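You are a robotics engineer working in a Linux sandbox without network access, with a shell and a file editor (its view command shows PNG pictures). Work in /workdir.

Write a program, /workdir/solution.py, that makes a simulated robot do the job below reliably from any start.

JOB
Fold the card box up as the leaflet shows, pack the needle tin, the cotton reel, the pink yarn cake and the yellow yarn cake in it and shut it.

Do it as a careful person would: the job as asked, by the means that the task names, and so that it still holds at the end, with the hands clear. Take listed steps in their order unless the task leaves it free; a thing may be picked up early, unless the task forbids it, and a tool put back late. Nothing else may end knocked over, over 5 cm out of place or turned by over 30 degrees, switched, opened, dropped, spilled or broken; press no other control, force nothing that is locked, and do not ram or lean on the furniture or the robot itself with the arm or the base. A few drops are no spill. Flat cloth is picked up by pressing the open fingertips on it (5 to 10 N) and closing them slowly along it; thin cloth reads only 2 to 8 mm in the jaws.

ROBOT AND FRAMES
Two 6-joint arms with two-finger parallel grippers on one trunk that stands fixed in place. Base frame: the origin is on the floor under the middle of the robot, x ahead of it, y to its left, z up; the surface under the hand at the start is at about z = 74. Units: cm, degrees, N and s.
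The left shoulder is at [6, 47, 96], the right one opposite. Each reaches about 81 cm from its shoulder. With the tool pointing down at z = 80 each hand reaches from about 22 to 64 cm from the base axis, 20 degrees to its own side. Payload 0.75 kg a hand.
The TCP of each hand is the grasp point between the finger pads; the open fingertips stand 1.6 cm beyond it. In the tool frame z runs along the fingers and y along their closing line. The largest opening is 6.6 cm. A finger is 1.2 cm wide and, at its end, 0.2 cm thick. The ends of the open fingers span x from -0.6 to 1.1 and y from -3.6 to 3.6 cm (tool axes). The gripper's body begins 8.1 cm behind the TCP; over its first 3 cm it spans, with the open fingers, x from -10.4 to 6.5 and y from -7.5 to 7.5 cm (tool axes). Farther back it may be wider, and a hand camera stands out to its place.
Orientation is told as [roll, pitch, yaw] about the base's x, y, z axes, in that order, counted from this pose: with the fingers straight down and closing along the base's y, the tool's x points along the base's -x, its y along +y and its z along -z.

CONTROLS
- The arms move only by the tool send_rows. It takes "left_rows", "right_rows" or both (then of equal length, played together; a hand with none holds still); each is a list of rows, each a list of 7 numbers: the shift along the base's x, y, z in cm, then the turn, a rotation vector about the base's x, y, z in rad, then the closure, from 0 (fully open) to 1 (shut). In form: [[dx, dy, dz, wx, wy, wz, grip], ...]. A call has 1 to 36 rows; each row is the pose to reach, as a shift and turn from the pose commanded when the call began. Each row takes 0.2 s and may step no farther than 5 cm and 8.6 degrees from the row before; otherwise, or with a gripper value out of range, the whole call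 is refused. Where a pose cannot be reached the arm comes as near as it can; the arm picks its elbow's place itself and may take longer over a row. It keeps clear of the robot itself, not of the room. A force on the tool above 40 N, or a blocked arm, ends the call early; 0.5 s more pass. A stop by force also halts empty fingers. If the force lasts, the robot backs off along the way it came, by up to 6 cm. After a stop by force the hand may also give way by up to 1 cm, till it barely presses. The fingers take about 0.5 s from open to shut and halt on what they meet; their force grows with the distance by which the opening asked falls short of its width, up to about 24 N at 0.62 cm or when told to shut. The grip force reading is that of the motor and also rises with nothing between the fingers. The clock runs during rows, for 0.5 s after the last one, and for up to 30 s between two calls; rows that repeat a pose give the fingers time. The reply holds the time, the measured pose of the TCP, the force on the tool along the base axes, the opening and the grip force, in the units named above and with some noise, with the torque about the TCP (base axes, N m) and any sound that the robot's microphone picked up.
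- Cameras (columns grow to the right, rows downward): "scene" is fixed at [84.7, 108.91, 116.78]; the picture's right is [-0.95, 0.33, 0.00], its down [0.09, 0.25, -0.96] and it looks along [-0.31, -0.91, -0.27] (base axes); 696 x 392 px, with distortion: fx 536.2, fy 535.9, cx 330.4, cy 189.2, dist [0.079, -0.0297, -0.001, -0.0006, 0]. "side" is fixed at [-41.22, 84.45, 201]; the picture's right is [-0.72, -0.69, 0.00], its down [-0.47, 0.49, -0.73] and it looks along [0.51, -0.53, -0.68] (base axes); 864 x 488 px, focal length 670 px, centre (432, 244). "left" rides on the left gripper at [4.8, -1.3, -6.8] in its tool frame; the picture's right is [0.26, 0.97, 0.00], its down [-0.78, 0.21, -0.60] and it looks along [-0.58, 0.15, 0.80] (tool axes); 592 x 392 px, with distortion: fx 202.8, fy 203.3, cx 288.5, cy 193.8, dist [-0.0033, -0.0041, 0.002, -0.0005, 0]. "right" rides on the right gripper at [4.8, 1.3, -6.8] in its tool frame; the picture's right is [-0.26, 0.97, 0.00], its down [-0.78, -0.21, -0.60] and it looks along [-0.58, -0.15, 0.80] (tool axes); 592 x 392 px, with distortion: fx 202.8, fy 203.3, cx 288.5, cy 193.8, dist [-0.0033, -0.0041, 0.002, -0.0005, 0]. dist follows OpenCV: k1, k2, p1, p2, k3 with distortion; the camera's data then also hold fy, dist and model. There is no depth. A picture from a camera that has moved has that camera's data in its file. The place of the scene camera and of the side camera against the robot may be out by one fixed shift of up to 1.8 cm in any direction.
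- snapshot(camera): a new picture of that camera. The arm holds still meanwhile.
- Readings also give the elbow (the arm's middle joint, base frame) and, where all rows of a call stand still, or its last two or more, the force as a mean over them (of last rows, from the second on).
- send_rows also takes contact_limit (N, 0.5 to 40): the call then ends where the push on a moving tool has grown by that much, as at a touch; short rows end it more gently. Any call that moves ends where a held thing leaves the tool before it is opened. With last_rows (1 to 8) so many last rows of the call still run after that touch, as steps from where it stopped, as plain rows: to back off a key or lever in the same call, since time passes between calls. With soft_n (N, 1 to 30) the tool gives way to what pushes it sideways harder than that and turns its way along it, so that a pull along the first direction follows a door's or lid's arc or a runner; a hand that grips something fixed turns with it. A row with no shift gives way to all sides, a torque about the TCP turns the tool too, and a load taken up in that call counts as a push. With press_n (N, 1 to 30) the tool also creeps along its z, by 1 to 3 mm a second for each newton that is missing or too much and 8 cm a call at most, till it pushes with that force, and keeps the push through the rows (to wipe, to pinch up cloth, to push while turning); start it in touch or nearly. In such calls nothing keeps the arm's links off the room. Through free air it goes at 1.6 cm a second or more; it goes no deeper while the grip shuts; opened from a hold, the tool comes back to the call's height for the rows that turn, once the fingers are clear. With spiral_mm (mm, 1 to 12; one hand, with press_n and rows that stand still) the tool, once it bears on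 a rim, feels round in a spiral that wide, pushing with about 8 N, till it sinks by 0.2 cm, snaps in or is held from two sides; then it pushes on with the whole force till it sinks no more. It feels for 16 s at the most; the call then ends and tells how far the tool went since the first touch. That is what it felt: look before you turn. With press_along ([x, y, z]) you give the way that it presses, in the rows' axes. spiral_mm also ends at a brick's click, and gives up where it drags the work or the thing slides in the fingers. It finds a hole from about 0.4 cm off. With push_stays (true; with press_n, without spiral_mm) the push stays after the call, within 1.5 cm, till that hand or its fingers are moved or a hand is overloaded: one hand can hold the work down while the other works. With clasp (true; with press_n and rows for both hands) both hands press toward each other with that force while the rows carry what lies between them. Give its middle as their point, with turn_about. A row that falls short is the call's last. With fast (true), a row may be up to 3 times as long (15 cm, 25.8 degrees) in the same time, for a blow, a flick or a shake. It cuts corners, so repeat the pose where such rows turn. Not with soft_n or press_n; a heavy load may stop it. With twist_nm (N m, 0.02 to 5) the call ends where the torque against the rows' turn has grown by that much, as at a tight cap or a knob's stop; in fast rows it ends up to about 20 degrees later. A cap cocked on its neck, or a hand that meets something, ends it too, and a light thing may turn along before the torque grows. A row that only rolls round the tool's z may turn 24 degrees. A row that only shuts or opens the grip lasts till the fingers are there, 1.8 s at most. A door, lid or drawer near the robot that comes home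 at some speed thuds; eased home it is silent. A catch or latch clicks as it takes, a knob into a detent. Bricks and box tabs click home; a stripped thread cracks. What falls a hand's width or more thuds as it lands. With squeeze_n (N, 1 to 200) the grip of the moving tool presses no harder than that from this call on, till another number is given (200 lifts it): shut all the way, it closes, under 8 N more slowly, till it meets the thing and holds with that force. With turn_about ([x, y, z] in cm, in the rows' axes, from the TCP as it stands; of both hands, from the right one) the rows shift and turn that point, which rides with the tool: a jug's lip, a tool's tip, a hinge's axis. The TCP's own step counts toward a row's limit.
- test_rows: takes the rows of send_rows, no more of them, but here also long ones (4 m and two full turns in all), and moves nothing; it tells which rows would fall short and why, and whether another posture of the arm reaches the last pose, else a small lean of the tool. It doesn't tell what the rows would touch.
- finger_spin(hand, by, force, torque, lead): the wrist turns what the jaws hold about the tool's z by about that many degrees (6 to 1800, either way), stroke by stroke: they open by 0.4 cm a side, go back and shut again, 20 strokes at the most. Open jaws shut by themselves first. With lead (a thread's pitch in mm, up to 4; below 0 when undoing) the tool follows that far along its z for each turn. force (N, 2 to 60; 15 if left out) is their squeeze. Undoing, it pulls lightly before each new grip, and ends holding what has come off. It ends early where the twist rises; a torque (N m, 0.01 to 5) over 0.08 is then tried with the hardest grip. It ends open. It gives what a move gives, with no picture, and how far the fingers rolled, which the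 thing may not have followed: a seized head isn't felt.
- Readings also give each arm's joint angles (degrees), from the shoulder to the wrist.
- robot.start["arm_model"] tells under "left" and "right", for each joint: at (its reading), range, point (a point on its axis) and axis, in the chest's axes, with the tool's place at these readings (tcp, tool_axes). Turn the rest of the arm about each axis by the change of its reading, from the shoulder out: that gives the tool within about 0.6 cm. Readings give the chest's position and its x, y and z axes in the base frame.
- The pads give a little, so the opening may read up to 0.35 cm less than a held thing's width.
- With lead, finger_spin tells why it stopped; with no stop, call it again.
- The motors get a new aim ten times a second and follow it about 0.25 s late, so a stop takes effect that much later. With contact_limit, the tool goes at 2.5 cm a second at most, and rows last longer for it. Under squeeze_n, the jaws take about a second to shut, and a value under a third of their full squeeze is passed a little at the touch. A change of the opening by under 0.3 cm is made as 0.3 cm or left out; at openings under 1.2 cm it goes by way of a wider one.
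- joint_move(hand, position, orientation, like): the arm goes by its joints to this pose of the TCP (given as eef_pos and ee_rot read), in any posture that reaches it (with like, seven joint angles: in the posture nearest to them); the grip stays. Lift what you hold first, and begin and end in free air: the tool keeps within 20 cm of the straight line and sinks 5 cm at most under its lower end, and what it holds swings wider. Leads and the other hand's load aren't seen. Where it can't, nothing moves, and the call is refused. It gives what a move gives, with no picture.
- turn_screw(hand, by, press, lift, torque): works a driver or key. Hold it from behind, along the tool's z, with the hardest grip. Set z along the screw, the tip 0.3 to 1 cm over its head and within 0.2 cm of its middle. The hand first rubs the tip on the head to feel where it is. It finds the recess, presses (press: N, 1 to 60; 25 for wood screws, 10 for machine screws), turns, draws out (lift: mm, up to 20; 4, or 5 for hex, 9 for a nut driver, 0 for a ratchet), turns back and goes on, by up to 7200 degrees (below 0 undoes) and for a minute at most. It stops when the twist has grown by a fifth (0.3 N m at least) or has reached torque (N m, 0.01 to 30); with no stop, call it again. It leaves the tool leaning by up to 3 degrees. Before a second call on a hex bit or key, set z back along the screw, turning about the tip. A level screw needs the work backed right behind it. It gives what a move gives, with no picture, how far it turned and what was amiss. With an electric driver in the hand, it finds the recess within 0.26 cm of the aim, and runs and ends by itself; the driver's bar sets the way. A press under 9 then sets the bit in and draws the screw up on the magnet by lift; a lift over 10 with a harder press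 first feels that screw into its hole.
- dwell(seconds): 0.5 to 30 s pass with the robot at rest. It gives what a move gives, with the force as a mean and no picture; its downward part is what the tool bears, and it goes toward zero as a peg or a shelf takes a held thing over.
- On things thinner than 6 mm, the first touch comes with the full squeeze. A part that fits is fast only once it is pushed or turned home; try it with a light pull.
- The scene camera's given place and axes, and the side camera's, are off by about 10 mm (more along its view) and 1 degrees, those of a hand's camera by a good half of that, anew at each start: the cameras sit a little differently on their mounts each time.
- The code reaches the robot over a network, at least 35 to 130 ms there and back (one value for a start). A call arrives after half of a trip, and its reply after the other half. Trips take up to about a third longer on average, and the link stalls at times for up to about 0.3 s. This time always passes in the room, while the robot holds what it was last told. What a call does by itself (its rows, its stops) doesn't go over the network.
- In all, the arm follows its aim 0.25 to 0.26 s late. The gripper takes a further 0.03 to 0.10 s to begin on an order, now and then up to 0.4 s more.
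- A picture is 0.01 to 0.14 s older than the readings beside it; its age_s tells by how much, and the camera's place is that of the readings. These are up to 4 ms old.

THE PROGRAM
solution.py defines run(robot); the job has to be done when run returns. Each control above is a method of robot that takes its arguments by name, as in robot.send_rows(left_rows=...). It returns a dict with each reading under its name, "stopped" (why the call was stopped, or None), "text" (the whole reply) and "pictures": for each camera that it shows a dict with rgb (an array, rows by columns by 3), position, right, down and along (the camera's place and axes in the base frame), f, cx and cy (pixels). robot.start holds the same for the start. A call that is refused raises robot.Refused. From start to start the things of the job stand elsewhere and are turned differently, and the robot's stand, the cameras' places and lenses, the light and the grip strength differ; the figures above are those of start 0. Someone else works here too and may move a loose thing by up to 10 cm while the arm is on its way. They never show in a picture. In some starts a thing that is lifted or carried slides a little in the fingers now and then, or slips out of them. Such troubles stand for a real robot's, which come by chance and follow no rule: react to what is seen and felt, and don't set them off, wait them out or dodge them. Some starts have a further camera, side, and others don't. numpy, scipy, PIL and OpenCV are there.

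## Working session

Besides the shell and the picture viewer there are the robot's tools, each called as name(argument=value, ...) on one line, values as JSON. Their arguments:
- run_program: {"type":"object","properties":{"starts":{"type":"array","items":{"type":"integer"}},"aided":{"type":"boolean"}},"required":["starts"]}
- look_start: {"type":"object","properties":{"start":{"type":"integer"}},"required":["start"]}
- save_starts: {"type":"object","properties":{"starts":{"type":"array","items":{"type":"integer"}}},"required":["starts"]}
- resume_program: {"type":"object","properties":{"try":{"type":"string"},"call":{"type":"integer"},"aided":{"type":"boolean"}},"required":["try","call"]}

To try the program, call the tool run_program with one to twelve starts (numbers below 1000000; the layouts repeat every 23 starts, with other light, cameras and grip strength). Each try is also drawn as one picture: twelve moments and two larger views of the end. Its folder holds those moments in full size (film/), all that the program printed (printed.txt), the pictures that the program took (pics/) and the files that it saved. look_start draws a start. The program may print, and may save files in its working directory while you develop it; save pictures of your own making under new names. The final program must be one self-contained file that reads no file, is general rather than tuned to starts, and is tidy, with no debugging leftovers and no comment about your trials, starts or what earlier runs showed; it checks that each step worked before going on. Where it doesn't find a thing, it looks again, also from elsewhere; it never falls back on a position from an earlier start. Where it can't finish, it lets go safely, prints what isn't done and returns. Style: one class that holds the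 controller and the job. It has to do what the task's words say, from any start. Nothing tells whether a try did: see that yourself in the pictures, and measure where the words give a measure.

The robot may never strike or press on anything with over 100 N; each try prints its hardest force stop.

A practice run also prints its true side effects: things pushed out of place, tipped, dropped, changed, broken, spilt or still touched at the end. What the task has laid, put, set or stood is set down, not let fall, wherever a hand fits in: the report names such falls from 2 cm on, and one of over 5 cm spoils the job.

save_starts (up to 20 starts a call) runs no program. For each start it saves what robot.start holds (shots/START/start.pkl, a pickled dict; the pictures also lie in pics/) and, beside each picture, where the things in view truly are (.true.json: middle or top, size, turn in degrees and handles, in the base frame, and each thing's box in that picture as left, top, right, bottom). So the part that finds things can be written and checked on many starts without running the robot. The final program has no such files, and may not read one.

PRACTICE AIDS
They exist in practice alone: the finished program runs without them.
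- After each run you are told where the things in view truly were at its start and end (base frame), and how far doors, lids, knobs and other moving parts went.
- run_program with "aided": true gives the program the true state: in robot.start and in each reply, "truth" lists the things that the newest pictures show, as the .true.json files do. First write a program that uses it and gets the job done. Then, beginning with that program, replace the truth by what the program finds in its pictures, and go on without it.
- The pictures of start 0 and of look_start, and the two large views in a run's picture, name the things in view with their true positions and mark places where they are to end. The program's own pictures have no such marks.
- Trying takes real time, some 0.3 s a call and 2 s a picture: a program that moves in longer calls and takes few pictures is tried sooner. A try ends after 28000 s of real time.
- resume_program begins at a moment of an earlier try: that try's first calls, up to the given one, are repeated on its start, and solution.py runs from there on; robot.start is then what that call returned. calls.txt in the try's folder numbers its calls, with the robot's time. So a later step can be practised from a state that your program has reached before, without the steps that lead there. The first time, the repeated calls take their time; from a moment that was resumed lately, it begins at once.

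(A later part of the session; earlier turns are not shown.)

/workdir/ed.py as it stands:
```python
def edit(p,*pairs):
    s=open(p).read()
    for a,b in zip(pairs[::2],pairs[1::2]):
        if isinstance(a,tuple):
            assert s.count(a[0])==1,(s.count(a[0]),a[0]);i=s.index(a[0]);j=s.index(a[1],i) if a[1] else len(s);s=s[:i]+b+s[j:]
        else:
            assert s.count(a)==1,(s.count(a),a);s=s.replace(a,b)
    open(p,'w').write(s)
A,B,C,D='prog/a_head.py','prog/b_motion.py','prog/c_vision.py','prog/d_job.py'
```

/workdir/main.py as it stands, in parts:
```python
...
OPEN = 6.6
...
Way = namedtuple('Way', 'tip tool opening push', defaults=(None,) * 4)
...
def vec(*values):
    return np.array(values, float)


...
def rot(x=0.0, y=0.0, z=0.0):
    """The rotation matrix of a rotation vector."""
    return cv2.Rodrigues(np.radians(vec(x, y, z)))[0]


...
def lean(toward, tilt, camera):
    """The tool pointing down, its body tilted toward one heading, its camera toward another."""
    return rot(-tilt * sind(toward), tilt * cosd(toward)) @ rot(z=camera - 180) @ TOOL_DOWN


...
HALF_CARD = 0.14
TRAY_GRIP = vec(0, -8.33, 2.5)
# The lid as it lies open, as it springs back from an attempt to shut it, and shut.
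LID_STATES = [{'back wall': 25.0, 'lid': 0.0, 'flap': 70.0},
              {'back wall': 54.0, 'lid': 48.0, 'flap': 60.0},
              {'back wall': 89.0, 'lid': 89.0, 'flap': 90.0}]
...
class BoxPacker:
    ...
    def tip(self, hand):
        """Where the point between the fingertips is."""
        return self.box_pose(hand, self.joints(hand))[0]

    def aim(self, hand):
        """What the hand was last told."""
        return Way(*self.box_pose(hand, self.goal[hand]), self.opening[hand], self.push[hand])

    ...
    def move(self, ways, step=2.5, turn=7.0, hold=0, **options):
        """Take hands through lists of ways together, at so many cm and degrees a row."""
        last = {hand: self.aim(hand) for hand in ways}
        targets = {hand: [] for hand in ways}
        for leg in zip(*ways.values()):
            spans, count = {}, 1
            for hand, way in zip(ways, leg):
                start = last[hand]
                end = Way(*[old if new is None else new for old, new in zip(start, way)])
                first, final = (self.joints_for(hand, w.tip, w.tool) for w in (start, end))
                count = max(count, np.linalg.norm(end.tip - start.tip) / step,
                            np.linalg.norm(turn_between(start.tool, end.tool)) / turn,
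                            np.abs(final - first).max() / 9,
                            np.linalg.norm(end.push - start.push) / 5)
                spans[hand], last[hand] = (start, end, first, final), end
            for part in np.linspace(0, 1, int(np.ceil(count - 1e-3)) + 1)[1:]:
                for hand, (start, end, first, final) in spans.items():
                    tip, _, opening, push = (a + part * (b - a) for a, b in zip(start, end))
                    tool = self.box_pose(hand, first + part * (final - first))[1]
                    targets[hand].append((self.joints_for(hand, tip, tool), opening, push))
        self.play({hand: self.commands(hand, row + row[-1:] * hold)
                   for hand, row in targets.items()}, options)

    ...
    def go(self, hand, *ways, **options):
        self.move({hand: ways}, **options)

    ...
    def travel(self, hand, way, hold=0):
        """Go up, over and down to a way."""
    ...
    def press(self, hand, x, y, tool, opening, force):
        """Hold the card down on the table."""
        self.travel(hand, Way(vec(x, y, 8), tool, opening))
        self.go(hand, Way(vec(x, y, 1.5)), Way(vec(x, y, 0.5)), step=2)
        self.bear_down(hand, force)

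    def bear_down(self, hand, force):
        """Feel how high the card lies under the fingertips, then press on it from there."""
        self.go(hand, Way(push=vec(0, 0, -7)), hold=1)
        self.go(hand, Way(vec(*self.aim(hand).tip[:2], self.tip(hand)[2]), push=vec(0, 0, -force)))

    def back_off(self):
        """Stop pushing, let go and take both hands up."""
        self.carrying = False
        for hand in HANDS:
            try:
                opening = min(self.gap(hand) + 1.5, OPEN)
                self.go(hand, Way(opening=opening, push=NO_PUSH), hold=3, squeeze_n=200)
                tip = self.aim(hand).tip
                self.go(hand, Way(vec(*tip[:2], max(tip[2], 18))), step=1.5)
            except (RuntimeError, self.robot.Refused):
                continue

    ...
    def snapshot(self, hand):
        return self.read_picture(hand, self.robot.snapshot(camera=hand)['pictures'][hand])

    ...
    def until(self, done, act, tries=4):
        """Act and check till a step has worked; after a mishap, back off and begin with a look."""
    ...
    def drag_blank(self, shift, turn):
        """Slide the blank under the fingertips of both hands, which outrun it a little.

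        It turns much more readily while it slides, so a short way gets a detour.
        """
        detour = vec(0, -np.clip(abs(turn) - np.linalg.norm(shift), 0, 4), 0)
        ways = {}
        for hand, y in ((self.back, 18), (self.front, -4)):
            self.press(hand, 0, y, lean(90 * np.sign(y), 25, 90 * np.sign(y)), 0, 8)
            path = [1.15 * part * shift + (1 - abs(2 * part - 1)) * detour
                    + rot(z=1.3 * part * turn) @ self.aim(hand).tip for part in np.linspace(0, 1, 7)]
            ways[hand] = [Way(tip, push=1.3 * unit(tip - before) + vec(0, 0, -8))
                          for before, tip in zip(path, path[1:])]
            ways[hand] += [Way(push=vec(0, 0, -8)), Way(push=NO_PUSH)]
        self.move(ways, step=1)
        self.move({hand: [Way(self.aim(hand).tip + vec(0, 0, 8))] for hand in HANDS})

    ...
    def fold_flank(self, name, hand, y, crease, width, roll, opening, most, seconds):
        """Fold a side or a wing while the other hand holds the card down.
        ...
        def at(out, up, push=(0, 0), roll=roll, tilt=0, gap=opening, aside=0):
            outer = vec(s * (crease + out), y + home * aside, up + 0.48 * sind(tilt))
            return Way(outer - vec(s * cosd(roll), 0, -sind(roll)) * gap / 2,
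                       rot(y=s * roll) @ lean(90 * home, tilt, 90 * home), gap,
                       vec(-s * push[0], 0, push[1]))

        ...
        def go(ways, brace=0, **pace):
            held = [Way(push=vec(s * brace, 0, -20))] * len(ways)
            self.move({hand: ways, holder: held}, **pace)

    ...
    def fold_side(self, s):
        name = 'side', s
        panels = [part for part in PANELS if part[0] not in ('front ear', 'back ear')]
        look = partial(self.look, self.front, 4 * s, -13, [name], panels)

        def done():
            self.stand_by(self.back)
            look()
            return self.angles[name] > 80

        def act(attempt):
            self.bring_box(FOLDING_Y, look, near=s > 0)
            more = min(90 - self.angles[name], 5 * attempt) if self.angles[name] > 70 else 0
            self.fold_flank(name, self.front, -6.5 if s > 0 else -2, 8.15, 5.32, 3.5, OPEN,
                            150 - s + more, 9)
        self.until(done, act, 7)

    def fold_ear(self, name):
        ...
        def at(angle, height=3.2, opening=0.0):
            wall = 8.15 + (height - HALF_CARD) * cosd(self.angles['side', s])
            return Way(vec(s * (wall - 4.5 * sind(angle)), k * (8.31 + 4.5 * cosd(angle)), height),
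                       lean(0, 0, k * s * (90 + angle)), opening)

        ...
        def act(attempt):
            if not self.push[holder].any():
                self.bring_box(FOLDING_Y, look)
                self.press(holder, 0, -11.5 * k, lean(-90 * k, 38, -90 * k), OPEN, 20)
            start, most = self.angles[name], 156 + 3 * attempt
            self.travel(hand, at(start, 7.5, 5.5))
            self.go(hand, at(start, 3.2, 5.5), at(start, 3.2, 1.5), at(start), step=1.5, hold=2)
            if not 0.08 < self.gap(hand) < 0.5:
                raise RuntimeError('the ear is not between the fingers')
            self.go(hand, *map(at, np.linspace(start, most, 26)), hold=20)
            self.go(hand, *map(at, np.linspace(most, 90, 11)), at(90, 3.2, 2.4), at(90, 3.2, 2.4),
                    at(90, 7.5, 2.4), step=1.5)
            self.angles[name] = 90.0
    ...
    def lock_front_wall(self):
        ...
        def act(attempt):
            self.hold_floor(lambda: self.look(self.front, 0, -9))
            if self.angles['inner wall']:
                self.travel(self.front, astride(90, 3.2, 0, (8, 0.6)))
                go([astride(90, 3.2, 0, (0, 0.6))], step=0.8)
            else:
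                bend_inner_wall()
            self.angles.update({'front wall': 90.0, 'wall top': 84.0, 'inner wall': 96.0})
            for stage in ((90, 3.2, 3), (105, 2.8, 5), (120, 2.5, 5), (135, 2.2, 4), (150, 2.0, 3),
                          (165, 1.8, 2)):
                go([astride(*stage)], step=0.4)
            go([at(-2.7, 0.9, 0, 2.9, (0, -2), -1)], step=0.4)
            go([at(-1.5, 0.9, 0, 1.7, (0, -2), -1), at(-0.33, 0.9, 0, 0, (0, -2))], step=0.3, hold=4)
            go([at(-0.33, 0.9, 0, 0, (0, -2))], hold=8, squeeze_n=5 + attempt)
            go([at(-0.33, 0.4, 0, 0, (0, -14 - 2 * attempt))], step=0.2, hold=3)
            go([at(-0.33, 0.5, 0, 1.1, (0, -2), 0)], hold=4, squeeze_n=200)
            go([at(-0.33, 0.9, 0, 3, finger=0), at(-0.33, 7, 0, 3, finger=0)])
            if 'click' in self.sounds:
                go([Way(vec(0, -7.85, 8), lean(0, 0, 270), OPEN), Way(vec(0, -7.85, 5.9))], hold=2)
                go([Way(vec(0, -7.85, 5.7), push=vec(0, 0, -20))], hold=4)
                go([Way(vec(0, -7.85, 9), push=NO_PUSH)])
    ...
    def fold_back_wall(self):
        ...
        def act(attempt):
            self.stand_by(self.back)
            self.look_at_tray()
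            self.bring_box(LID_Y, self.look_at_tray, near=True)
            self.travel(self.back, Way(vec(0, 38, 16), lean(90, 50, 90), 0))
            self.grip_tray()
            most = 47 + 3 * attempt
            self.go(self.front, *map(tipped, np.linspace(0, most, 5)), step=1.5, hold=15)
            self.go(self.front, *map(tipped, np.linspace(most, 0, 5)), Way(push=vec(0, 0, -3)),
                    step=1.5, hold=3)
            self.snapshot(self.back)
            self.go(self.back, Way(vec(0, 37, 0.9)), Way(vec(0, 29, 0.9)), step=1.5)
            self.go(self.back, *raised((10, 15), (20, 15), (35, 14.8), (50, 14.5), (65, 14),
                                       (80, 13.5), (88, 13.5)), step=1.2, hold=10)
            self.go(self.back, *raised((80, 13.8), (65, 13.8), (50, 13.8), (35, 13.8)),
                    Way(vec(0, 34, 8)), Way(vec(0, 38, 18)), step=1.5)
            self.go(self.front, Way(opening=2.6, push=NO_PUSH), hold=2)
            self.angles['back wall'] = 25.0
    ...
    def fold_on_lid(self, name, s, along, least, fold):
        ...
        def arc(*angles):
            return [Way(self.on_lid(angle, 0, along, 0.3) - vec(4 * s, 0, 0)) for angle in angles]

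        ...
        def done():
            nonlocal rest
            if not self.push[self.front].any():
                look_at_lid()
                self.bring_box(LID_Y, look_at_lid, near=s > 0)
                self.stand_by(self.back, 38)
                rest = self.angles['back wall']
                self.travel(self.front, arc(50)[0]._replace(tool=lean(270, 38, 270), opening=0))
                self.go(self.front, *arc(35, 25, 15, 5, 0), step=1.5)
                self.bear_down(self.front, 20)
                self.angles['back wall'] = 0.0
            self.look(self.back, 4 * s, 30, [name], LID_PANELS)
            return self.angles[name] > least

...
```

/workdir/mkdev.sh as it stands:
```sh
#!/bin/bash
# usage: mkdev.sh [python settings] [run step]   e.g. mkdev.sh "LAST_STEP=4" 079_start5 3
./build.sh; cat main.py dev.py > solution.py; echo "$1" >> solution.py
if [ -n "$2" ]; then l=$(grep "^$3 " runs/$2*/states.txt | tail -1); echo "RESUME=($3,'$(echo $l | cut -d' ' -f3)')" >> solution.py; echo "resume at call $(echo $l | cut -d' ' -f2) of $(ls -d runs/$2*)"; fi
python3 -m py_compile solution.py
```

View /workdir/v/m.png

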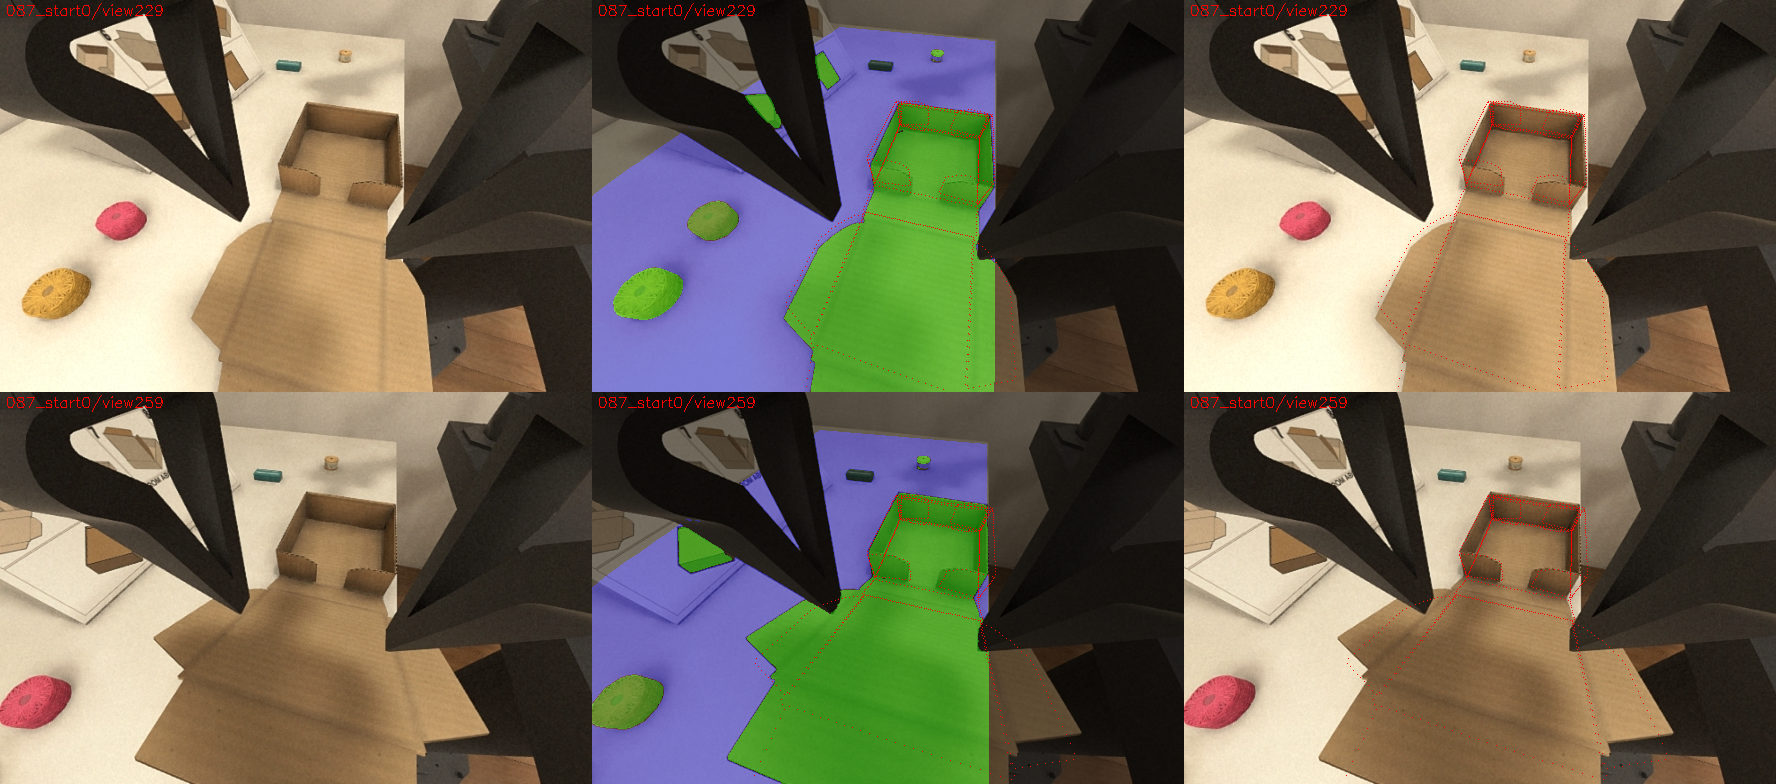

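```bash
cd /workdir; python3 - <<'E'
from ed import *
edit(B,
("        self.go(hand, Way(vec(x, y, 1.5)), Way(vec(x, y, 0.5)), step=2)","\n    def back_off"),
"        self.go(hand, Way(vec(x, y, 1.5)), Way(vec(x, y, 0.5)), Way(push=vec(0, 0, -force)), step=2)\n",
"""                count = max(count, np.linalg.norm(end.tip - start.tip) / step,
""","""                if np.abs(final - first).max() > 180 and min(start.tip[2], end.tip[2]) < 6:
                    raise RuntimeError('the wrist would have to turn right round')
                count = max(count, np.linalg.norm(end.tip - start.tip) / step,
""")
edit(D,
"""                    + rot(z=1.3 * part * turn) @ self.aim(hand).tip for part in np.linspace(0, 1, 7)]
""","""                    + rot(z=1.3 * part * turn) @ vec(0, y, 0.45) for part in np.linspace(0, 1, 7)]
""",
"return self.angles[name] > 80\n\n        def act(attempt):\n            self.bring_box","return self.angles[name] > 84\n\n        def act(attempt):\n            self.bring_box",
("            more = min(90 - self.angles[name]","        self.until(done, act, 7)"),
"""            most = 150 - s if self.angles[name] < 70 else 142 + 3 * attempt
            self.fold_flank(name, self.front, -6.5 if s > 0 else -2, 8.15, 5.32, 3.5, OPEN, most, 9)
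""",
"lean(0, 0, k * s * (90 + angle)), opening)","lean(0, 0, k * s * (90 + max(angle, -8))), opening)",
("            start, most = self.angles[name], 156","            if not 0.08"),
"""            rest, most = self.angles[name], 156 + 3 * attempt
            start = max(rest, -8)
            self.travel(hand, at(rest, 7.5, 5.5))
            self.go(hand, at(rest, 3.2, 5.5), at(start, 3.2, 1.5), at(start), step=1.5, hold=2)
""",
"""            self.angles.update({'front wall': 90.0, 'wall top': 84.0, 'inner wall': 96.0})
""","""            self.angles.update(TRAY_FOLDS)
""",
"""                self.go(self.front, *arc(35, 25, 15, 5, 0), step=1.5)
                self.bear_down(self.front, 20)
""","""                self.go(self.front, *arc(35, 25, 15, 5, 0), Way(push=vec(0, 0, -20)), step=1.5)
""",
"            self.snapshot(self.back)\n","",
"most = 47 + 3 * attempt","most = 46 + 3 * attempt")
edit(A,"TRAY_GRIP = vec(0, -8.33, 2.5)\n","""TRAY_GRIP = vec(0, -8.33, 2.5)
TRAY_FOLDS = {'front wall': 89.5, 'wall top': 85.0, 'inner wall': 95.0,
              **{(name, s): 89.5 for name in ('side', 'front ear', 'back ear') for s in (1, -1)}}
""")
E
./mkdev.sh "MAX_MISHAPS=5"; grep -n "def move" -A24 main.py | head -40
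```

```text
282:    def move(self, ways, step=2.5, turn=7.0, hold=0, **options):
283-        """Take hands through lists of ways together, at so many cm and degrees a row."""
284-        last = {hand: self.aim(hand) for hand in ways}
285-        targets = {hand: [] for hand in ways}
286-        for leg in zip(*ways.values()):
287-            spans, count = {}, 1
288-            for hand, way in zip(ways, leg):
289-                start = last[hand]
290-                end = Way(*[old if new is None else new for old, new in zip(start, way)])
291-                first, final = (self.joints_for(hand, w.tip, w.tool) for w in (start, end))
292-                if np.abs(final - first).max() > 180 and min(start.tip[2], end.tip[2]) < 6:
293-                    raise RuntimeError('the wrist would have to turn right round')
294-                count = max(count, np.linalg.norm(end.tip - start.tip) / step,
295-                            np.linalg.norm(turn_between(start.tool, end.tool)) / turn,
296-                            np.abs(final - first).max() / 9,
297-                            np.linalg.norm(end.push - start.push) / 5)
298-                spans[hand], last[hand] = (start, end, first, final), end
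299-            for part in np.linspace(0, 1, int(np.ceil(count - 1e-3)) + 1)[1:]:
300-                for hand, (start, end, first, final) in spans.items():
301-                    tip, _, opening, push = (a + part * (b - a) for a, b in zip(start, end))
302-                    tool = self.box_pose(hand, first + part * (final - first))[1]
303-                    targets[hand].append((self.joints_for(hand, tip, tool), opening, push))
304-        self.play({hand: self.commands(hand, row + row[-1:] * hold)
305-                   for hand, row in targets.items()}, options)
306-
```

run_program(starts=[1,2,3,4,5,6,7,8,9,22,12,16], aided=true)

```text
start 1: the program ran to its end; ended at 964 s after 469 calls; force stops 0; side effects: none; picture: runs/088_start1/film.png
truly, at the start (base frame, cm): card box middle [37.2, -12.1, 74.1], turned -26.0 degrees; needle tin middle [63.1, -44.8, 74.9], turned 88.0 degrees; card box inside top [37.2, -12.0, 74.3], turned -26.0 degrees; cotton reel middle [29.6, -52.9, 75.1], turned 71.0 degrees; pink yarn cake middle [29.4, 35.9, 75.2], turned -159.0 degrees; yellow yarn cake middle [49.1, 31.1, 75.2], turned 105.0 degrees; card box right front ear middle [41.9, -27.0, 74.1], turned to -0.0 degrees (shut 90.0, open 0.0); card box wall top middle [30.8, -25.0, 74.1], turned to -0.0 degrees (shut 90.0, open 0.0); card box inner wall middle [29.5, -27.6, 74.1], turned to -0.0 degrees (shut 90.0, open 0.0); card box front wall middle [32.2, -22.3, 74.1], turned to -0.0 degrees (shut 90.0, open 0.0); card box right side middle [46.9, -16.9, 74.1], turned to -0.0 degrees (shut 90.0, open 0.0); card box left back ear middle [32.4, 2.7, 74.1], turned to 0.0 degrees (shut 90.0, open 0.0); card box left front ear middle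 [22.5, -17.5, 74.1], turned to -0.0 degrees (shut 90.0, open 0.0); card box left lid wing middle [38.3, 12.3, 74.1], turned to 0.0 degrees (shut 90.0, open 0.0); card box right back ear middle [51.8, -6.8, 74.1], turned to 0.0 degrees (shut 90.0, open 0.0); card box left side middle [27.5, -7.3, 74.1], turned to -0.0 degrees (shut 90.0, open 0.0)
truly, at the end (base frame, cm): card box middle [39.7, -0.4, 74.1], turned -1.0 degrees; needle tin middle [36.8, -3.8, 75.2], turned -1.0 degrees; card box inside top [39.7, -0.3, 74.3], turned -1.0 degrees; cotton reel middle [44.0, -3.5, 75.4], turned 84.0 degrees; pink yarn cake middle [36.5, 2.3, 75.5], turned -147.0 degrees; yellow yarn cake middle [43.1, 2.2, 75.5], turned 110.0 degrees; card box wall top middle [39.5, -8.8, 79.5], turned to 86.2 degrees (shut 90.0, open 0.0); card box front wall middle [39.5, -9.1, 76.8], turned to 89.5 degrees (shut 90.0, open 0.0); card box inner wall middle [39.5, -8.4, 76.9], turned to 93.0 degrees (shut 90.0, open 0.0); card box lid flap middle [39.5, -8.0, 77.2], turned to 87.2 degrees (shut 90.0, open 0.0); card box left front ear middle [34.3, -8.7, 76.8], turned to 89.6 degrees (shut 90.0, open 0.0); card box lid middle [39.7, 0.3, 79.4], turned to 92.6 degrees (shut 90.0, open 0.0); card box back wall middle [39.9, 8.3, 76.8], turned to 87.7 degrees (shut 90.0, open 0.0); card box left back ear middle [34.6, 8.0, 76.8], turned to 89.5 degrees (shut 90.0, open 0.0); card box right back ear middle [45.1, 7.8, 76.8], turned to 89.6 degrees (shut 90.0, open 0.0); card box left lid wing middle [32.3, 0.1, 77.4], turned to 96.7 degrees (shut 90.0, open 0.0)
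truly, parts that move: card box right front ear turns from 90 (shut) to 0 (open) degrees: -0 at the start, -50.5 to 154.6 on the way, 89.6 at the end; card box wall top turns from 90 (shut) to 0 (open) degrees: -0 at the start, -0.1 to 98 on the way, 86.2 at the end; card box inner wall turns from 90 (shut) to 0 (open) degrees: -0 at the start, -0 to 109.3 on the way, 93 at the end; card box front wall turns from 90 (shut) to 0 (open) degrees: -0 at the start, -0.1 to 90.5 on the way, 89.5 at the end; card box right side turns from 90 (shut) to 0 (open) degrees: -0 at the start, -0 to 153.2 on the way, 89.8 at the end; card box left back ear turns from 90 (shut) to 0 (open) degrees: 0 at the start, -28.3 to 155.9 on the way, 89.5 at the end; card box left front ear turns from 90 (shut) to 0 (open) degrees: -0 at the start, -28.3 to 156.2 on the way, 89.6 at the end; card box left lid wing turns from 90 (shut) to 0 (open) degrees: 0 at the start, 0 to 163.1 on the way, 96.7 at the end
[45] MISHAP until:775 | put_aside:901 | pick_up:1367 the pink yarn cake is not between the fingers
The box is folded, packed and shut.
t=964 front wall=89.5 wall top=86.2 inner wall=93.0 back wall=87.7 lid=92.6 flap=87.2 side+1=89.8 front ear+1=89.6 back ear+1=89.6 wing+1=96.4 side-1=89.1 front ear-1=89.6 back ear-1=89.5 wing-1=96.7

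start 2: the program ran to its end; ended at 1046 s after 487 calls; force stops 0; side effects: none; picture: runs/088_start2/film.png
truly, at the start (base frame, cm): card box middle [33.6, -9.8, 74.1], turned -33.0 degrees; needle tin middle [41.6, -38.2, 74.9], turned 164.0 degrees; card box inside top [33.7, -9.7, 74.3], turned -33.0 degrees; cotton reel middle [43.4, -31.2, 75.1], turned 33.0 degrees; pink yarn cake middle [24.9, 36.3, 75.2], turned 159.0 degrees; yellow yarn cake middle [58.9, 34.7, 75.2], turned -163.0 degrees; card box left back ear middle [30.6, 5.5, 74.1], turned to 0.0 degrees (shut 90.0, open 0.0); card box front wall middle [27.5, -19.4, 74.1], turned to -0.0 degrees (shut 90.0, open 0.0); card box left lid wing middle [37.5, 14.4, 74.1], turned to 0.0 degrees (shut 90.0, open 0.0); card box wall top middle [25.9, -21.9, 74.1], turned to -0.0 degrees (shut 90.0, open 0.0); card box right side middle [42.7, -15.7, 74.1], turned to -0.0 degrees (shut 90.0, open 0.0); card box back wall middle [39.7, -0.3, 74.1], turned to -0.0 degrees (shut 90.0, open 0.0); card box left side middle [24.5, -4.0, 74.1], turned to -0.0 degrees (shut 90.0, open 0.0); card box lid middle [45.6, 8.8, 74.1], turned to 0.0 degrees (shut 90.0, open 0.0); card box right front ear middle [36.6, -25.1, 74.1], turned to -0.0 degrees (shut 90.0, open 0.0); card box left front ear middle [18.5, -13.5, 74.1], turned to -0.0 degrees (shut 90.0, open 0.0)
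truly, at the end (base frame, cm): card box middle [39.6, -1.0, 74.1], turned -2.0 degrees; needle tin middle [37.3, -4.4, 75.2], turned 178.0 degrees; card box inside top [39.6, -0.9, 74.3], turned -2.0 degrees; cotton reel middle [43.6, -4.1, 75.4], turned -79.0 degrees; pink yarn cake middle [36.3, 1.9, 75.5], turned 169.0 degrees; yellow yarn cake middle [42.8, 1.3, 75.5], turned -152.0 degrees; card box wall top middle [39.4, -9.4, 79.5], turned to 84.3 degrees (shut 90.0, open 0.0); card box front wall middle [39.4, -9.7, 76.8], turned to 89.5 degrees (shut 90.0, open 0.0); card box inner wall middle [39.4, -9.0, 76.9], turned to 94.9 degrees (shut 90.0, open 0.0); card box lid flap middle [39.4, -8.6, 77.2], turned to 87.3 degrees (shut 90.0, open 0.0); card box left front ear middle [34.1, -9.2, 76.8], turned to 89.6 degrees (shut 90.0, open 0.0); card box right front ear middle [44.6, -9.5, 76.8], turned to 89.6 degrees (shut 90.0, open 0.0); card box lid middle [39.6, -0.3, 79.4], turned to 92.5 degrees (shut 90.0, open 0.0); card box back wall middle [39.9, 7.7, 76.8], turned to 87.6 degrees (shut 90.0, open 0.0); card box left back ear middle [34.6, 7.4, 76.8], turned to 89.5 degrees (shut 90.0, open 0.0); card box right back ear middle [45.1, 7.2, 76.8], turned to 89.5 degrees (shut 90.0, open 0.0)
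truly, parts that move: card box left back ear turns from 90 (shut) to 0 (open) degrees: 0 at the start, -25 to 155.7 on the way, 89.5 at the end; card box front wall turns from 90 (shut) to 0 (open) degrees: -0 at the start, -0.1 to 90.5 on the way, 89.5 at the end; card box left lid wing turns from 90 (shut) to 0 (open) degrees: 0 at the start, 0 to 160.2 on the way, 94.8 at the end; card box wall top turns from 90 (shut) to 0 (open) degrees: -0 at the start, -0 to 97.5 on the way, 84.3 at the end; card box right side turns from 90 (shut) to 0 (open) degrees: -0 at the start, -0 to 147 on the way, 89.5 at the end; card box back wall turns from 90 (shut) to 0 (open) degrees: -0 at the start, -0.7 to 90.5 on the way, 87.6 at the end; card box left side turns from 90 (shut) to 0 (open) degrees: -0 at the start, -0 to 145.3 on the way, 89 at the end; card box lid turns from 90 (shut) to 0 (open) degrees: 0 at the start, -1.5 to 92.5 on the way, 92.5 at the end
The box is folded, packed and shut.
t=1046 front wall=89.5 wall top=84.3 inner wall=94.9 back wall=87.6 lid=92.5 flap=87.3 side+1=89.5 front ear+1=89.6 back ear+1=89.5 wing+1=95.7 side-1=89.0 front ear-1=89.6 back ear-1=89.5 wing-1=94.8

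start 3: the program ran to its end; ended at 1004 s after 476 calls; force stops 0; side effects: none; picture: runs/088_start3/film.png
truly, at the start (base frame, cm): card box middle [35.4, -10.5, 74.1], turned -29.0 degrees; needle tin middle [54.4, -44.3, 74.9], turned -45.0 degrees; card box inside top [35.5, -10.4, 74.3], turned -29.0 degrees; cotton reel middle [23.6, -45.3, 75.1], turned -12.0 degrees; pink yarn cake middle [62.4, 29.5, 75.2], turned -52.0 degrees; yellow yarn cake middle [32.9, 36.5, 75.2], turned 48.0 degrees; card box left back ear middle [31.5, 4.6, 74.1], turned to 0.0 degrees (shut 90.0, open 0.0); card box front wall middle [29.8, -20.4, 74.1], turned to -0.0 degrees (shut 90.0, open 0.0); card box wall top middle [28.3, -23.0, 74.1], turned to -0.0 degrees (shut 90.0, open 0.0); card box inner wall middle [26.9, -25.5, 74.1], turned to -0.0 degrees (shut 90.0, open 0.0); card box left lid wing middle [37.9, 13.9, 74.1], turned to 0.0 degrees (shut 90.0, open 0.0); card box left front ear middle [20.4, -15.0, 74.1], turned to -0.0 degrees (shut 90.0, open 0.0); card box right front ear middle [39.3, -25.6, 74.1], turned to -0.0 degrees (shut 90.0, open 0.0); card box left side middle [26.0, -5.2, 74.1], turned to -0.0 degrees (shut 90.0, open 0.0); card box right side middle [44.8, -15.8, 74.1], turned to -0.0 degrees (shut 90.0, open 0.0); card box back wall middle [41.0, -0.6, 74.1], turned to -0.0 degrees (shut 90.0, open 0.0)
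truly, at the end (base frame, cm): card box middle [39.1, -0.1, 74.1], turned 1.0 degrees; needle tin middle [36.7, -3.6, 75.2], turned 1.0 degrees; card box inside top [39.1, 0.0, 74.3], turned 1.0 degrees; cotton reel middle [43.2, -3.0, 75.4], turned -9.0 degrees; pink yarn cake middle [35.3, 2.7, 75.5], turned -50.0 degrees; yellow yarn cake middle [42.5, 2.7, 75.5], turned 57.0 degrees; card box wall top middle [39.2, -8.5, 79.5], turned to 82.5 degrees (shut 90.0, open 0.0); card box front wall middle [39.2, -8.8, 76.8], turned to 89.5 degrees (shut 90.0, open 0.0); card box inner wall middle [39.1, -8.1, 76.9], turned to 96.6 degrees (shut 90.0, open 0.0); card box lid flap middle [39.1, -7.6, 77.3], turned to 87.4 degrees (shut 90.0, open 0.0); card box right front ear middle [44.4, -8.4, 76.8], turned to 89.6 degrees (shut 90.0, open 0.0); card box lid middle [39.1, 0.6, 79.4], turned to 92.4 degrees (shut 90.0, open 0.0); card box back wall middle [39.0, 8.6, 76.8], turned to 87.6 degrees (shut 90.0, open 0.0); card box left back ear middle [33.7, 8.2, 76.8], turned to 89.5 degrees (shut 90.0, open 0.0); card box right back ear middle [44.2, 8.3, 76.8], turned to 89.5 degrees (shut 90.0, open 0.0); card box right lid wing middle [46.6, 0.3, 77.4], turned to 95.0 degrees (shut 90.0, open 0.0)
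truly, parts that move: card box left back ear turns from 90 (shut) to 0 (open) degrees: 0 at the start, -25 to 156.4 on the way, 89.5 at the end; card box front wall turns from 90 (shut) to 0 (open) degrees: -0 at the start, -0.1 to 90.5 on the way, 89.5 at the end; card box wall top turns from 90 (shut) to 0 (open) degrees: -0 at the start, -0.1 to 98.1 on the way, 82.5 at the end; card box inner wall turns from 90 (shut) to 0 (open) degrees: -0 at the start, -0 to 109.8 on the way, 96.6 at the end; card box left lid wing turns from 90 (shut) to 0 (open) degrees: 0 at the start, 0 to 158.4 on the way, 93.6 at the end; card box left front ear turns from 90 (shut) to 0 (open) degrees: -0 at the start, -25.1 to 156.2 on the way, 89.6 at the end; card box right front ear turns from 90 (shut) to 0 (open) degrees: -0 at the start, -47.5 to 155.8 on the way, 89.6 at the end; card box left side turns from 90 (shut) to 0 (open) degrees: -0 at the start, -0 to 145.3 on the way, 88.9 at the end
[392] MISHAP until:775 | act:1398 | pick_up:1367 the cotton reel is not between the fingers
The box is folded, packed and shut.
t=1004 front wall=89.5 wall top=82.5 inner wall=96.6 back wall=87.6 lid=92.4 flap=87.4 side+1=89.8 front ear+1=89.6 back ear+1=89.5 wing+1=95.0 side-1=88.9 front ear-1=89.6 back ear-1=89.5 wing-1=93.6

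start 4: the program ran to its end; ended at 1566 s after 838 calls; force stops 0; side effects: needle tin was let fall 2 cm into its place; picture: runs/088_start4/film.png
truly, at the start (base frame, cm): card box middle [46.9, -14.5, 74.1], turned 6.0 degrees; needle tin middle [45.5, -46.3, 74.9], turned 17.0 degrees; card box inside top [46.8, -14.3, 74.3], turned 6.0 degrees; cotton reel middle [29.3, -47.2, 75.1], turned -135.0 degrees; pink yarn cake middle [39.2, 30.6, 75.2], turned 61.0 degrees; yellow yarn cake middle [64.1, 23.2, 75.2], turned -98.0 degrees; card box left front ear middle [37.3, -26.8, 74.1], turned to -0.0 degrees (shut 90.0, open 0.0); card box left side middle [36.1, -15.6, 74.1], turned to -0.0 degrees (shut 90.0, open 0.0); card box front wall middle [48.1, -25.7, 74.1], turned to -0.0 degrees (shut 90.0, open 0.0); card box wall top middle [48.4, -28.7, 74.1], turned to -0.0 degrees (shut 90.0, open 0.0); card box inner wall middle [48.7, -31.6, 74.1], turned to -0.0 degrees (shut 90.0, open 0.0); card box left lid wing middle [34.7, 6.8, 74.1], turned to 0.0 degrees (shut 90.0, open 0.0); card box right front ear middle [58.8, -24.5, 74.1], turned to -0.0 degrees (shut 90.0, open 0.0); card box left back ear middle [34.9, -4.5, 74.1], turned to 0.0 degrees (shut 90.0, open 0.0); card box right side middle [57.6, -13.3, 74.1], turned to -0.0 degrees (shut 90.0, open 0.0); card box back wall middle [45.6, -3.2, 74.1], turned to -0.0 degrees (shut 90.0, open 0.0)
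truly, at the end (base frame, cm): card box middle [39.5, 0.1, 74.1], turned 0.0 degrees; needle tin middle [40.8, -52.4, 75.5], turned -23.0 degrees; card box inside top [39.5, 0.3, 74.3], turned 0.0 degrees; cotton reel middle [29.3, -47.2, 75.1], turned -135.0 degrees; pink yarn cake middle [40.0, 42.4, 75.2], turned 61.0 degrees; yellow yarn cake middle [64.1, 23.2, 75.2], turned -98.0 degrees; card box lid flap middle [39.6, 28.2, 85.0], turned to 75.0 degrees (shut 90.0, open 0.0); card box lid middle [39.6, 21.1, 79.6], turned to -1.1 degrees (shut 90.0, open 0.0); card box right lid wing middle [47.0, 20.6, 81.6], turned to 97.0 degrees (shut 90.0, open 0.0); card box left lid wing middle [32.0, 20.6, 81.6], turned to 94.9 degrees (shut 90.0, open 0.0); card box wall top middle [39.5, -8.2, 79.5], turned to 87.5 degrees (shut 90.0, open 0.0); card box front wall middle [39.5, -8.6, 76.8], turned to 89.5 degrees (shut 90.0, open 0.0); card box inner wall middle [39.5, -7.8, 76.9], turned to 91.7 degrees (shut 90.0, open 0.0); card box left front ear middle [34.3, -8.2, 76.8], turned to 89.6 degrees (shut 90.0, open 0.0); card box back wall middle [39.5, 11.2, 75.3], turned to 24.5 degrees (shut 90.0, open 0.0); card box right back ear middle [44.8, 8.4, 76.8], turned to 90.1 degrees (shut 90.0, open 0.0)
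truly, parts that move: card box left front ear turns from 90 (shut) to 0 (open) degrees: -0 at the start, -27.9 to 155.6 on the way, 89.6 at the end; card box left side turns from 90 (shut) to 0 (open) degrees: -0 at the start, -0 to 146.8 on the way, 89.5 at the end; card box front wall turns from 90 (shut) to 0 (open) degrees: -0 at the start, -0.1 to 90.5 on the way, 89.5 at the end; card box wall top turns from 90 (shut) to 0 (open) degrees: -0 at the start, -0 to 97.8 on the way, 87.5 at the end; card box inner wall turns from 90 (shut) to 0 (open) degrees: -0 at the start, -0 to 109.6 on the way, 91.7 at the end; card box left lid wing turns from 90 (shut) to 0 (open) degrees: 0 at the start, 0 to 160.2 on the way, 94.9 at the end; card box right front ear turns from 90 (shut) to 0 (open) degrees: -0 at the start, -27.9 to 156.1 on the way, 89.6 at the end; card box left back ear turns from 90 (shut) to 0 (open) degrees: 0 at the start, -27.9 to 156.4 on the way, 89.6 at the end
[359] MISHAP until:775 | act:1398 | pick_up:1367 the needle tin is not between the fingers
[377] MISHAP until:775 | act:1399 | carry:1374 | go:354 | move:304 | play:346 a move was stopped
[492] MISHAP until:775 | act:1394 | sight_thing:1356 the needle tin does not stay in view
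[606] MISHAP until:775 | act:1394 | sight_thing:1356 the needle tin does not stay in view
[720] MISHAP until:775 | act:1394 | sight_thing:1356 the needle tin does not stay in view
[834] MISHAP until:775 | act:1394 | sight_thing:1356 the needle tin does not stay in view
enough
t=1566 front wall=89.5 wall top=87.5 inner wall=91.7 back wall=24.5 flap=75.0 side+1=89.6 front ear+1=89.6 back ear+1=90.1 wing+1=97.0 side-1=89.5 front ear-1=89.6 back ear-1=89.6 wing-1=94.9

start 5: the program ran to its end; ended at 945 s after 454 calls; force stops 0; side effects: none; picture: runs/088_start5/film.png
truly, at the start (base frame, cm): card box middle [39.2, -5.4, 74.1], turned 1.0 degrees; needle tin middle [43.2, -33.1, 74.9], turned -23.0 degrees; card box inside top [39.2, -5.3, 74.3], turned 1.0 degrees; cotton reel middle [59.0, -24.3, 75.1], turned -43.0 degrees; pink yarn cake middle [40.4, 35.3, 75.2], turned -104.0 degrees; yellow yarn cake middle [54.2, 32.4, 75.2], turned 89.0 degrees; card box front wall middle [39.4, -16.8, 74.1], turned to -0.0 degrees (shut 90.0, open 0.0); card box wall top middle [39.4, -19.8, 74.1], turned to -0.0 degrees (shut 90.0, open 0.0); card box inner wall middle [39.5, -22.7, 74.1], turned to -0.0 degrees (shut 90.0, open 0.0); card box left front ear middle [28.6, -16.9, 74.1], turned to -0.0 degrees (shut 90.0, open 0.0); card box right front ear middle [50.2, -16.5, 74.1], turned to -0.0 degrees (shut 90.0, open 0.0); card box left side middle [28.4, -5.6, 74.1], turned to -0.0 degrees (shut 90.0, open 0.0); card box right side middle [50.0, -5.3, 74.1], turned to -0.0 degrees (shut 90.0, open 0.0); card box left lid wing middle [29.1, 16.9, 74.1], turned to 0.0 degrees (shut 90.0, open 0.0); card box lid middle [38.9, 16.7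, 74.1], turned to 0.0 degrees (shut 90.0, open 0.0); card box left back ear middle [28.2, 5.6, 74.1], turned to 0.0 degrees (shut 90.0, open 0.0)
truly, at the end (base frame, cm): card box middle [39.3, -0.2, 74.1], turned 0.0 degrees; needle tin middle [36.5, -3.6, 75.2], turned -1.0 degrees; cotton reel middle [42.5, -3.4, 75.4], turned -66.0 degrees; pink yarn cake middle [36.2, 2.7, 75.5], turned -97.0 degrees; yellow yarn cake middle [42.5, 2.4, 75.5], turned 95.0 degrees; card box wall top middle [39.3, -8.5, 79.5], turned to 85.5 degrees (shut 90.0, open 0.0); card box front wall middle [39.3, -8.9, 76.8], turned to 89.5 degrees (shut 90.0, open 0.0); card box lid flap middle [39.3, -7.7, 77.3], turned to 87.5 degrees (shut 90.0, open 0.0); card box inner wall middle [39.3, -8.1, 76.9], turned to 93.7 degrees (shut 90.0, open 0.0); card box left front ear middle [34.1, -8.5, 76.8], turned to 89.6 degrees (shut 90.0, open 0.0); card box right front ear middle [44.5, -8.5, 76.8], turned to 89.6 degrees (shut 90.0, open 0.0); card box lid middle [39.3, 0.5, 79.5], turned to 92.2 degrees (shut 90.0, open 0.0); card box back wall middle [39.3, 8.6, 76.8], turned to 87.6 degrees (shut 90.0, open 0.0); card box left back ear middle [34.1, 8.2, 76.8], turned to 89.5 degrees (shut 90.0, open 0.0); card box right back ear middle [44.6, 8.2, 76.8], turned to 89.5 degrees (shut 90.0, open 0.0); card box left lid wing middle [31.8, 0.2, 77.4], turned to 95.4 degrees (shut 90.0, open 0.0)
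truly, parts that move: card box front wall turns from 90 (shut) to 0 (open) degrees: -0 at the start, -0.1 to 90.5 on the way, 89.5 at the end; card box wall top turns from 90 (shut) to 0 (open) degrees: -0 at the start, -0.1 to 97.2 on the way, 85.5 at the end; card box inner wall turns from 90 (shut) to 0 (open) degrees: -0 at the start, -0 to 109.5 on the way, 93.7 at the end; card box left front ear turns from 90 (shut) to 0 (open) degrees: -0 at the start, -27.9 to 155.8 on the way, 89.6 at the end; card box right front ear turns from 90 (shut) to 0 (open) degrees: -0 at the start, -49.1 to 155 on the way, 89.6 at the end; card box left side turns from 90 (shut) to 0 (open) degrees: -0 at the start, -0 to 146.3 on the way, 89.5 at the end; card box right side turns from 90 (shut) to 0 (open) degrees: -0 at the start, -0 to 152.5 on the way, 89.9 at the end; card box left lid wing turns from 90 (shut) to 0 (open) degrees: 0 at the start, 0 to 161.1 on the way, 95.4 at the end
The box is folded, packed and shut.
t=945 front wall=89.5 wall top=85.5 inner wall=93.7 back wall=87.6 lid=92.2 flap=87.5 side+1=89.9 front ear+1=89.6 back ear+1=89.5 wing+1=96.7 side-1=89.5 front ear-1=89.6 back ear-1=89.5 wing-1=95.4

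start 6: the program ran to its end; ended at 967 s after 459 calls; force stops 0; side effects: none; picture: runs/088_start6/film.png
truly, at the start (base frame, cm): card box middle [44.0, -10.1, 74.1], turned 171.0 degrees; needle tin middle [58.7, -46.3, 74.9], turned -111.0 degrees; card box inside top [44.0, -10.2, 74.3], turned 171.0 degrees; cotton reel middle [24.2, -21.4, 75.1], turned 126.0 degrees; pink yarn cake middle [38.4, 36.7, 75.2], turned 55.0 degrees; yellow yarn cake middle [57.1, 36.7, 75.2], turned -28.0 degrees; card box back wall middle [42.2, -21.2, 74.1], turned to -0.0 degrees (shut 90.0, open 0.0); card box right back ear middle [31.6, -19.5, 74.1], turned to 0.0 degrees (shut 90.0, open 0.0); card box right side middle [33.3, -8.4, 74.1], turned to -0.0 degrees (shut 90.0, open 0.0); card box lid middle [40.5, -31.9, 74.1], turned to 0.0 degrees (shut 90.0, open 0.0); card box right lid wing middle [30.8, -30.7, 74.1], turned to 0.0 degrees (shut 90.0, open 0.0); card box left back ear middle [52.9, -22.9, 74.1], turned to 0.0 degrees (shut 90.0, open 0.0); card box left side middle [54.7, -11.7, 74.1], turned to -0.0 degrees (shut 90.0, open 0.0); card box left lid wing middle [50.1, -33.8, 74.1], turned to 0.0 degrees (shut 90.0, open 0.0); card box front wall middle [45.8, 1.1, 74.1], turned to -0.0 degrees (shut 90.0, open 0.0); card box right front ear middle [35.1, 2.7, 74.1], turned to -0.0 degrees (shut 90.0, open 0.0)
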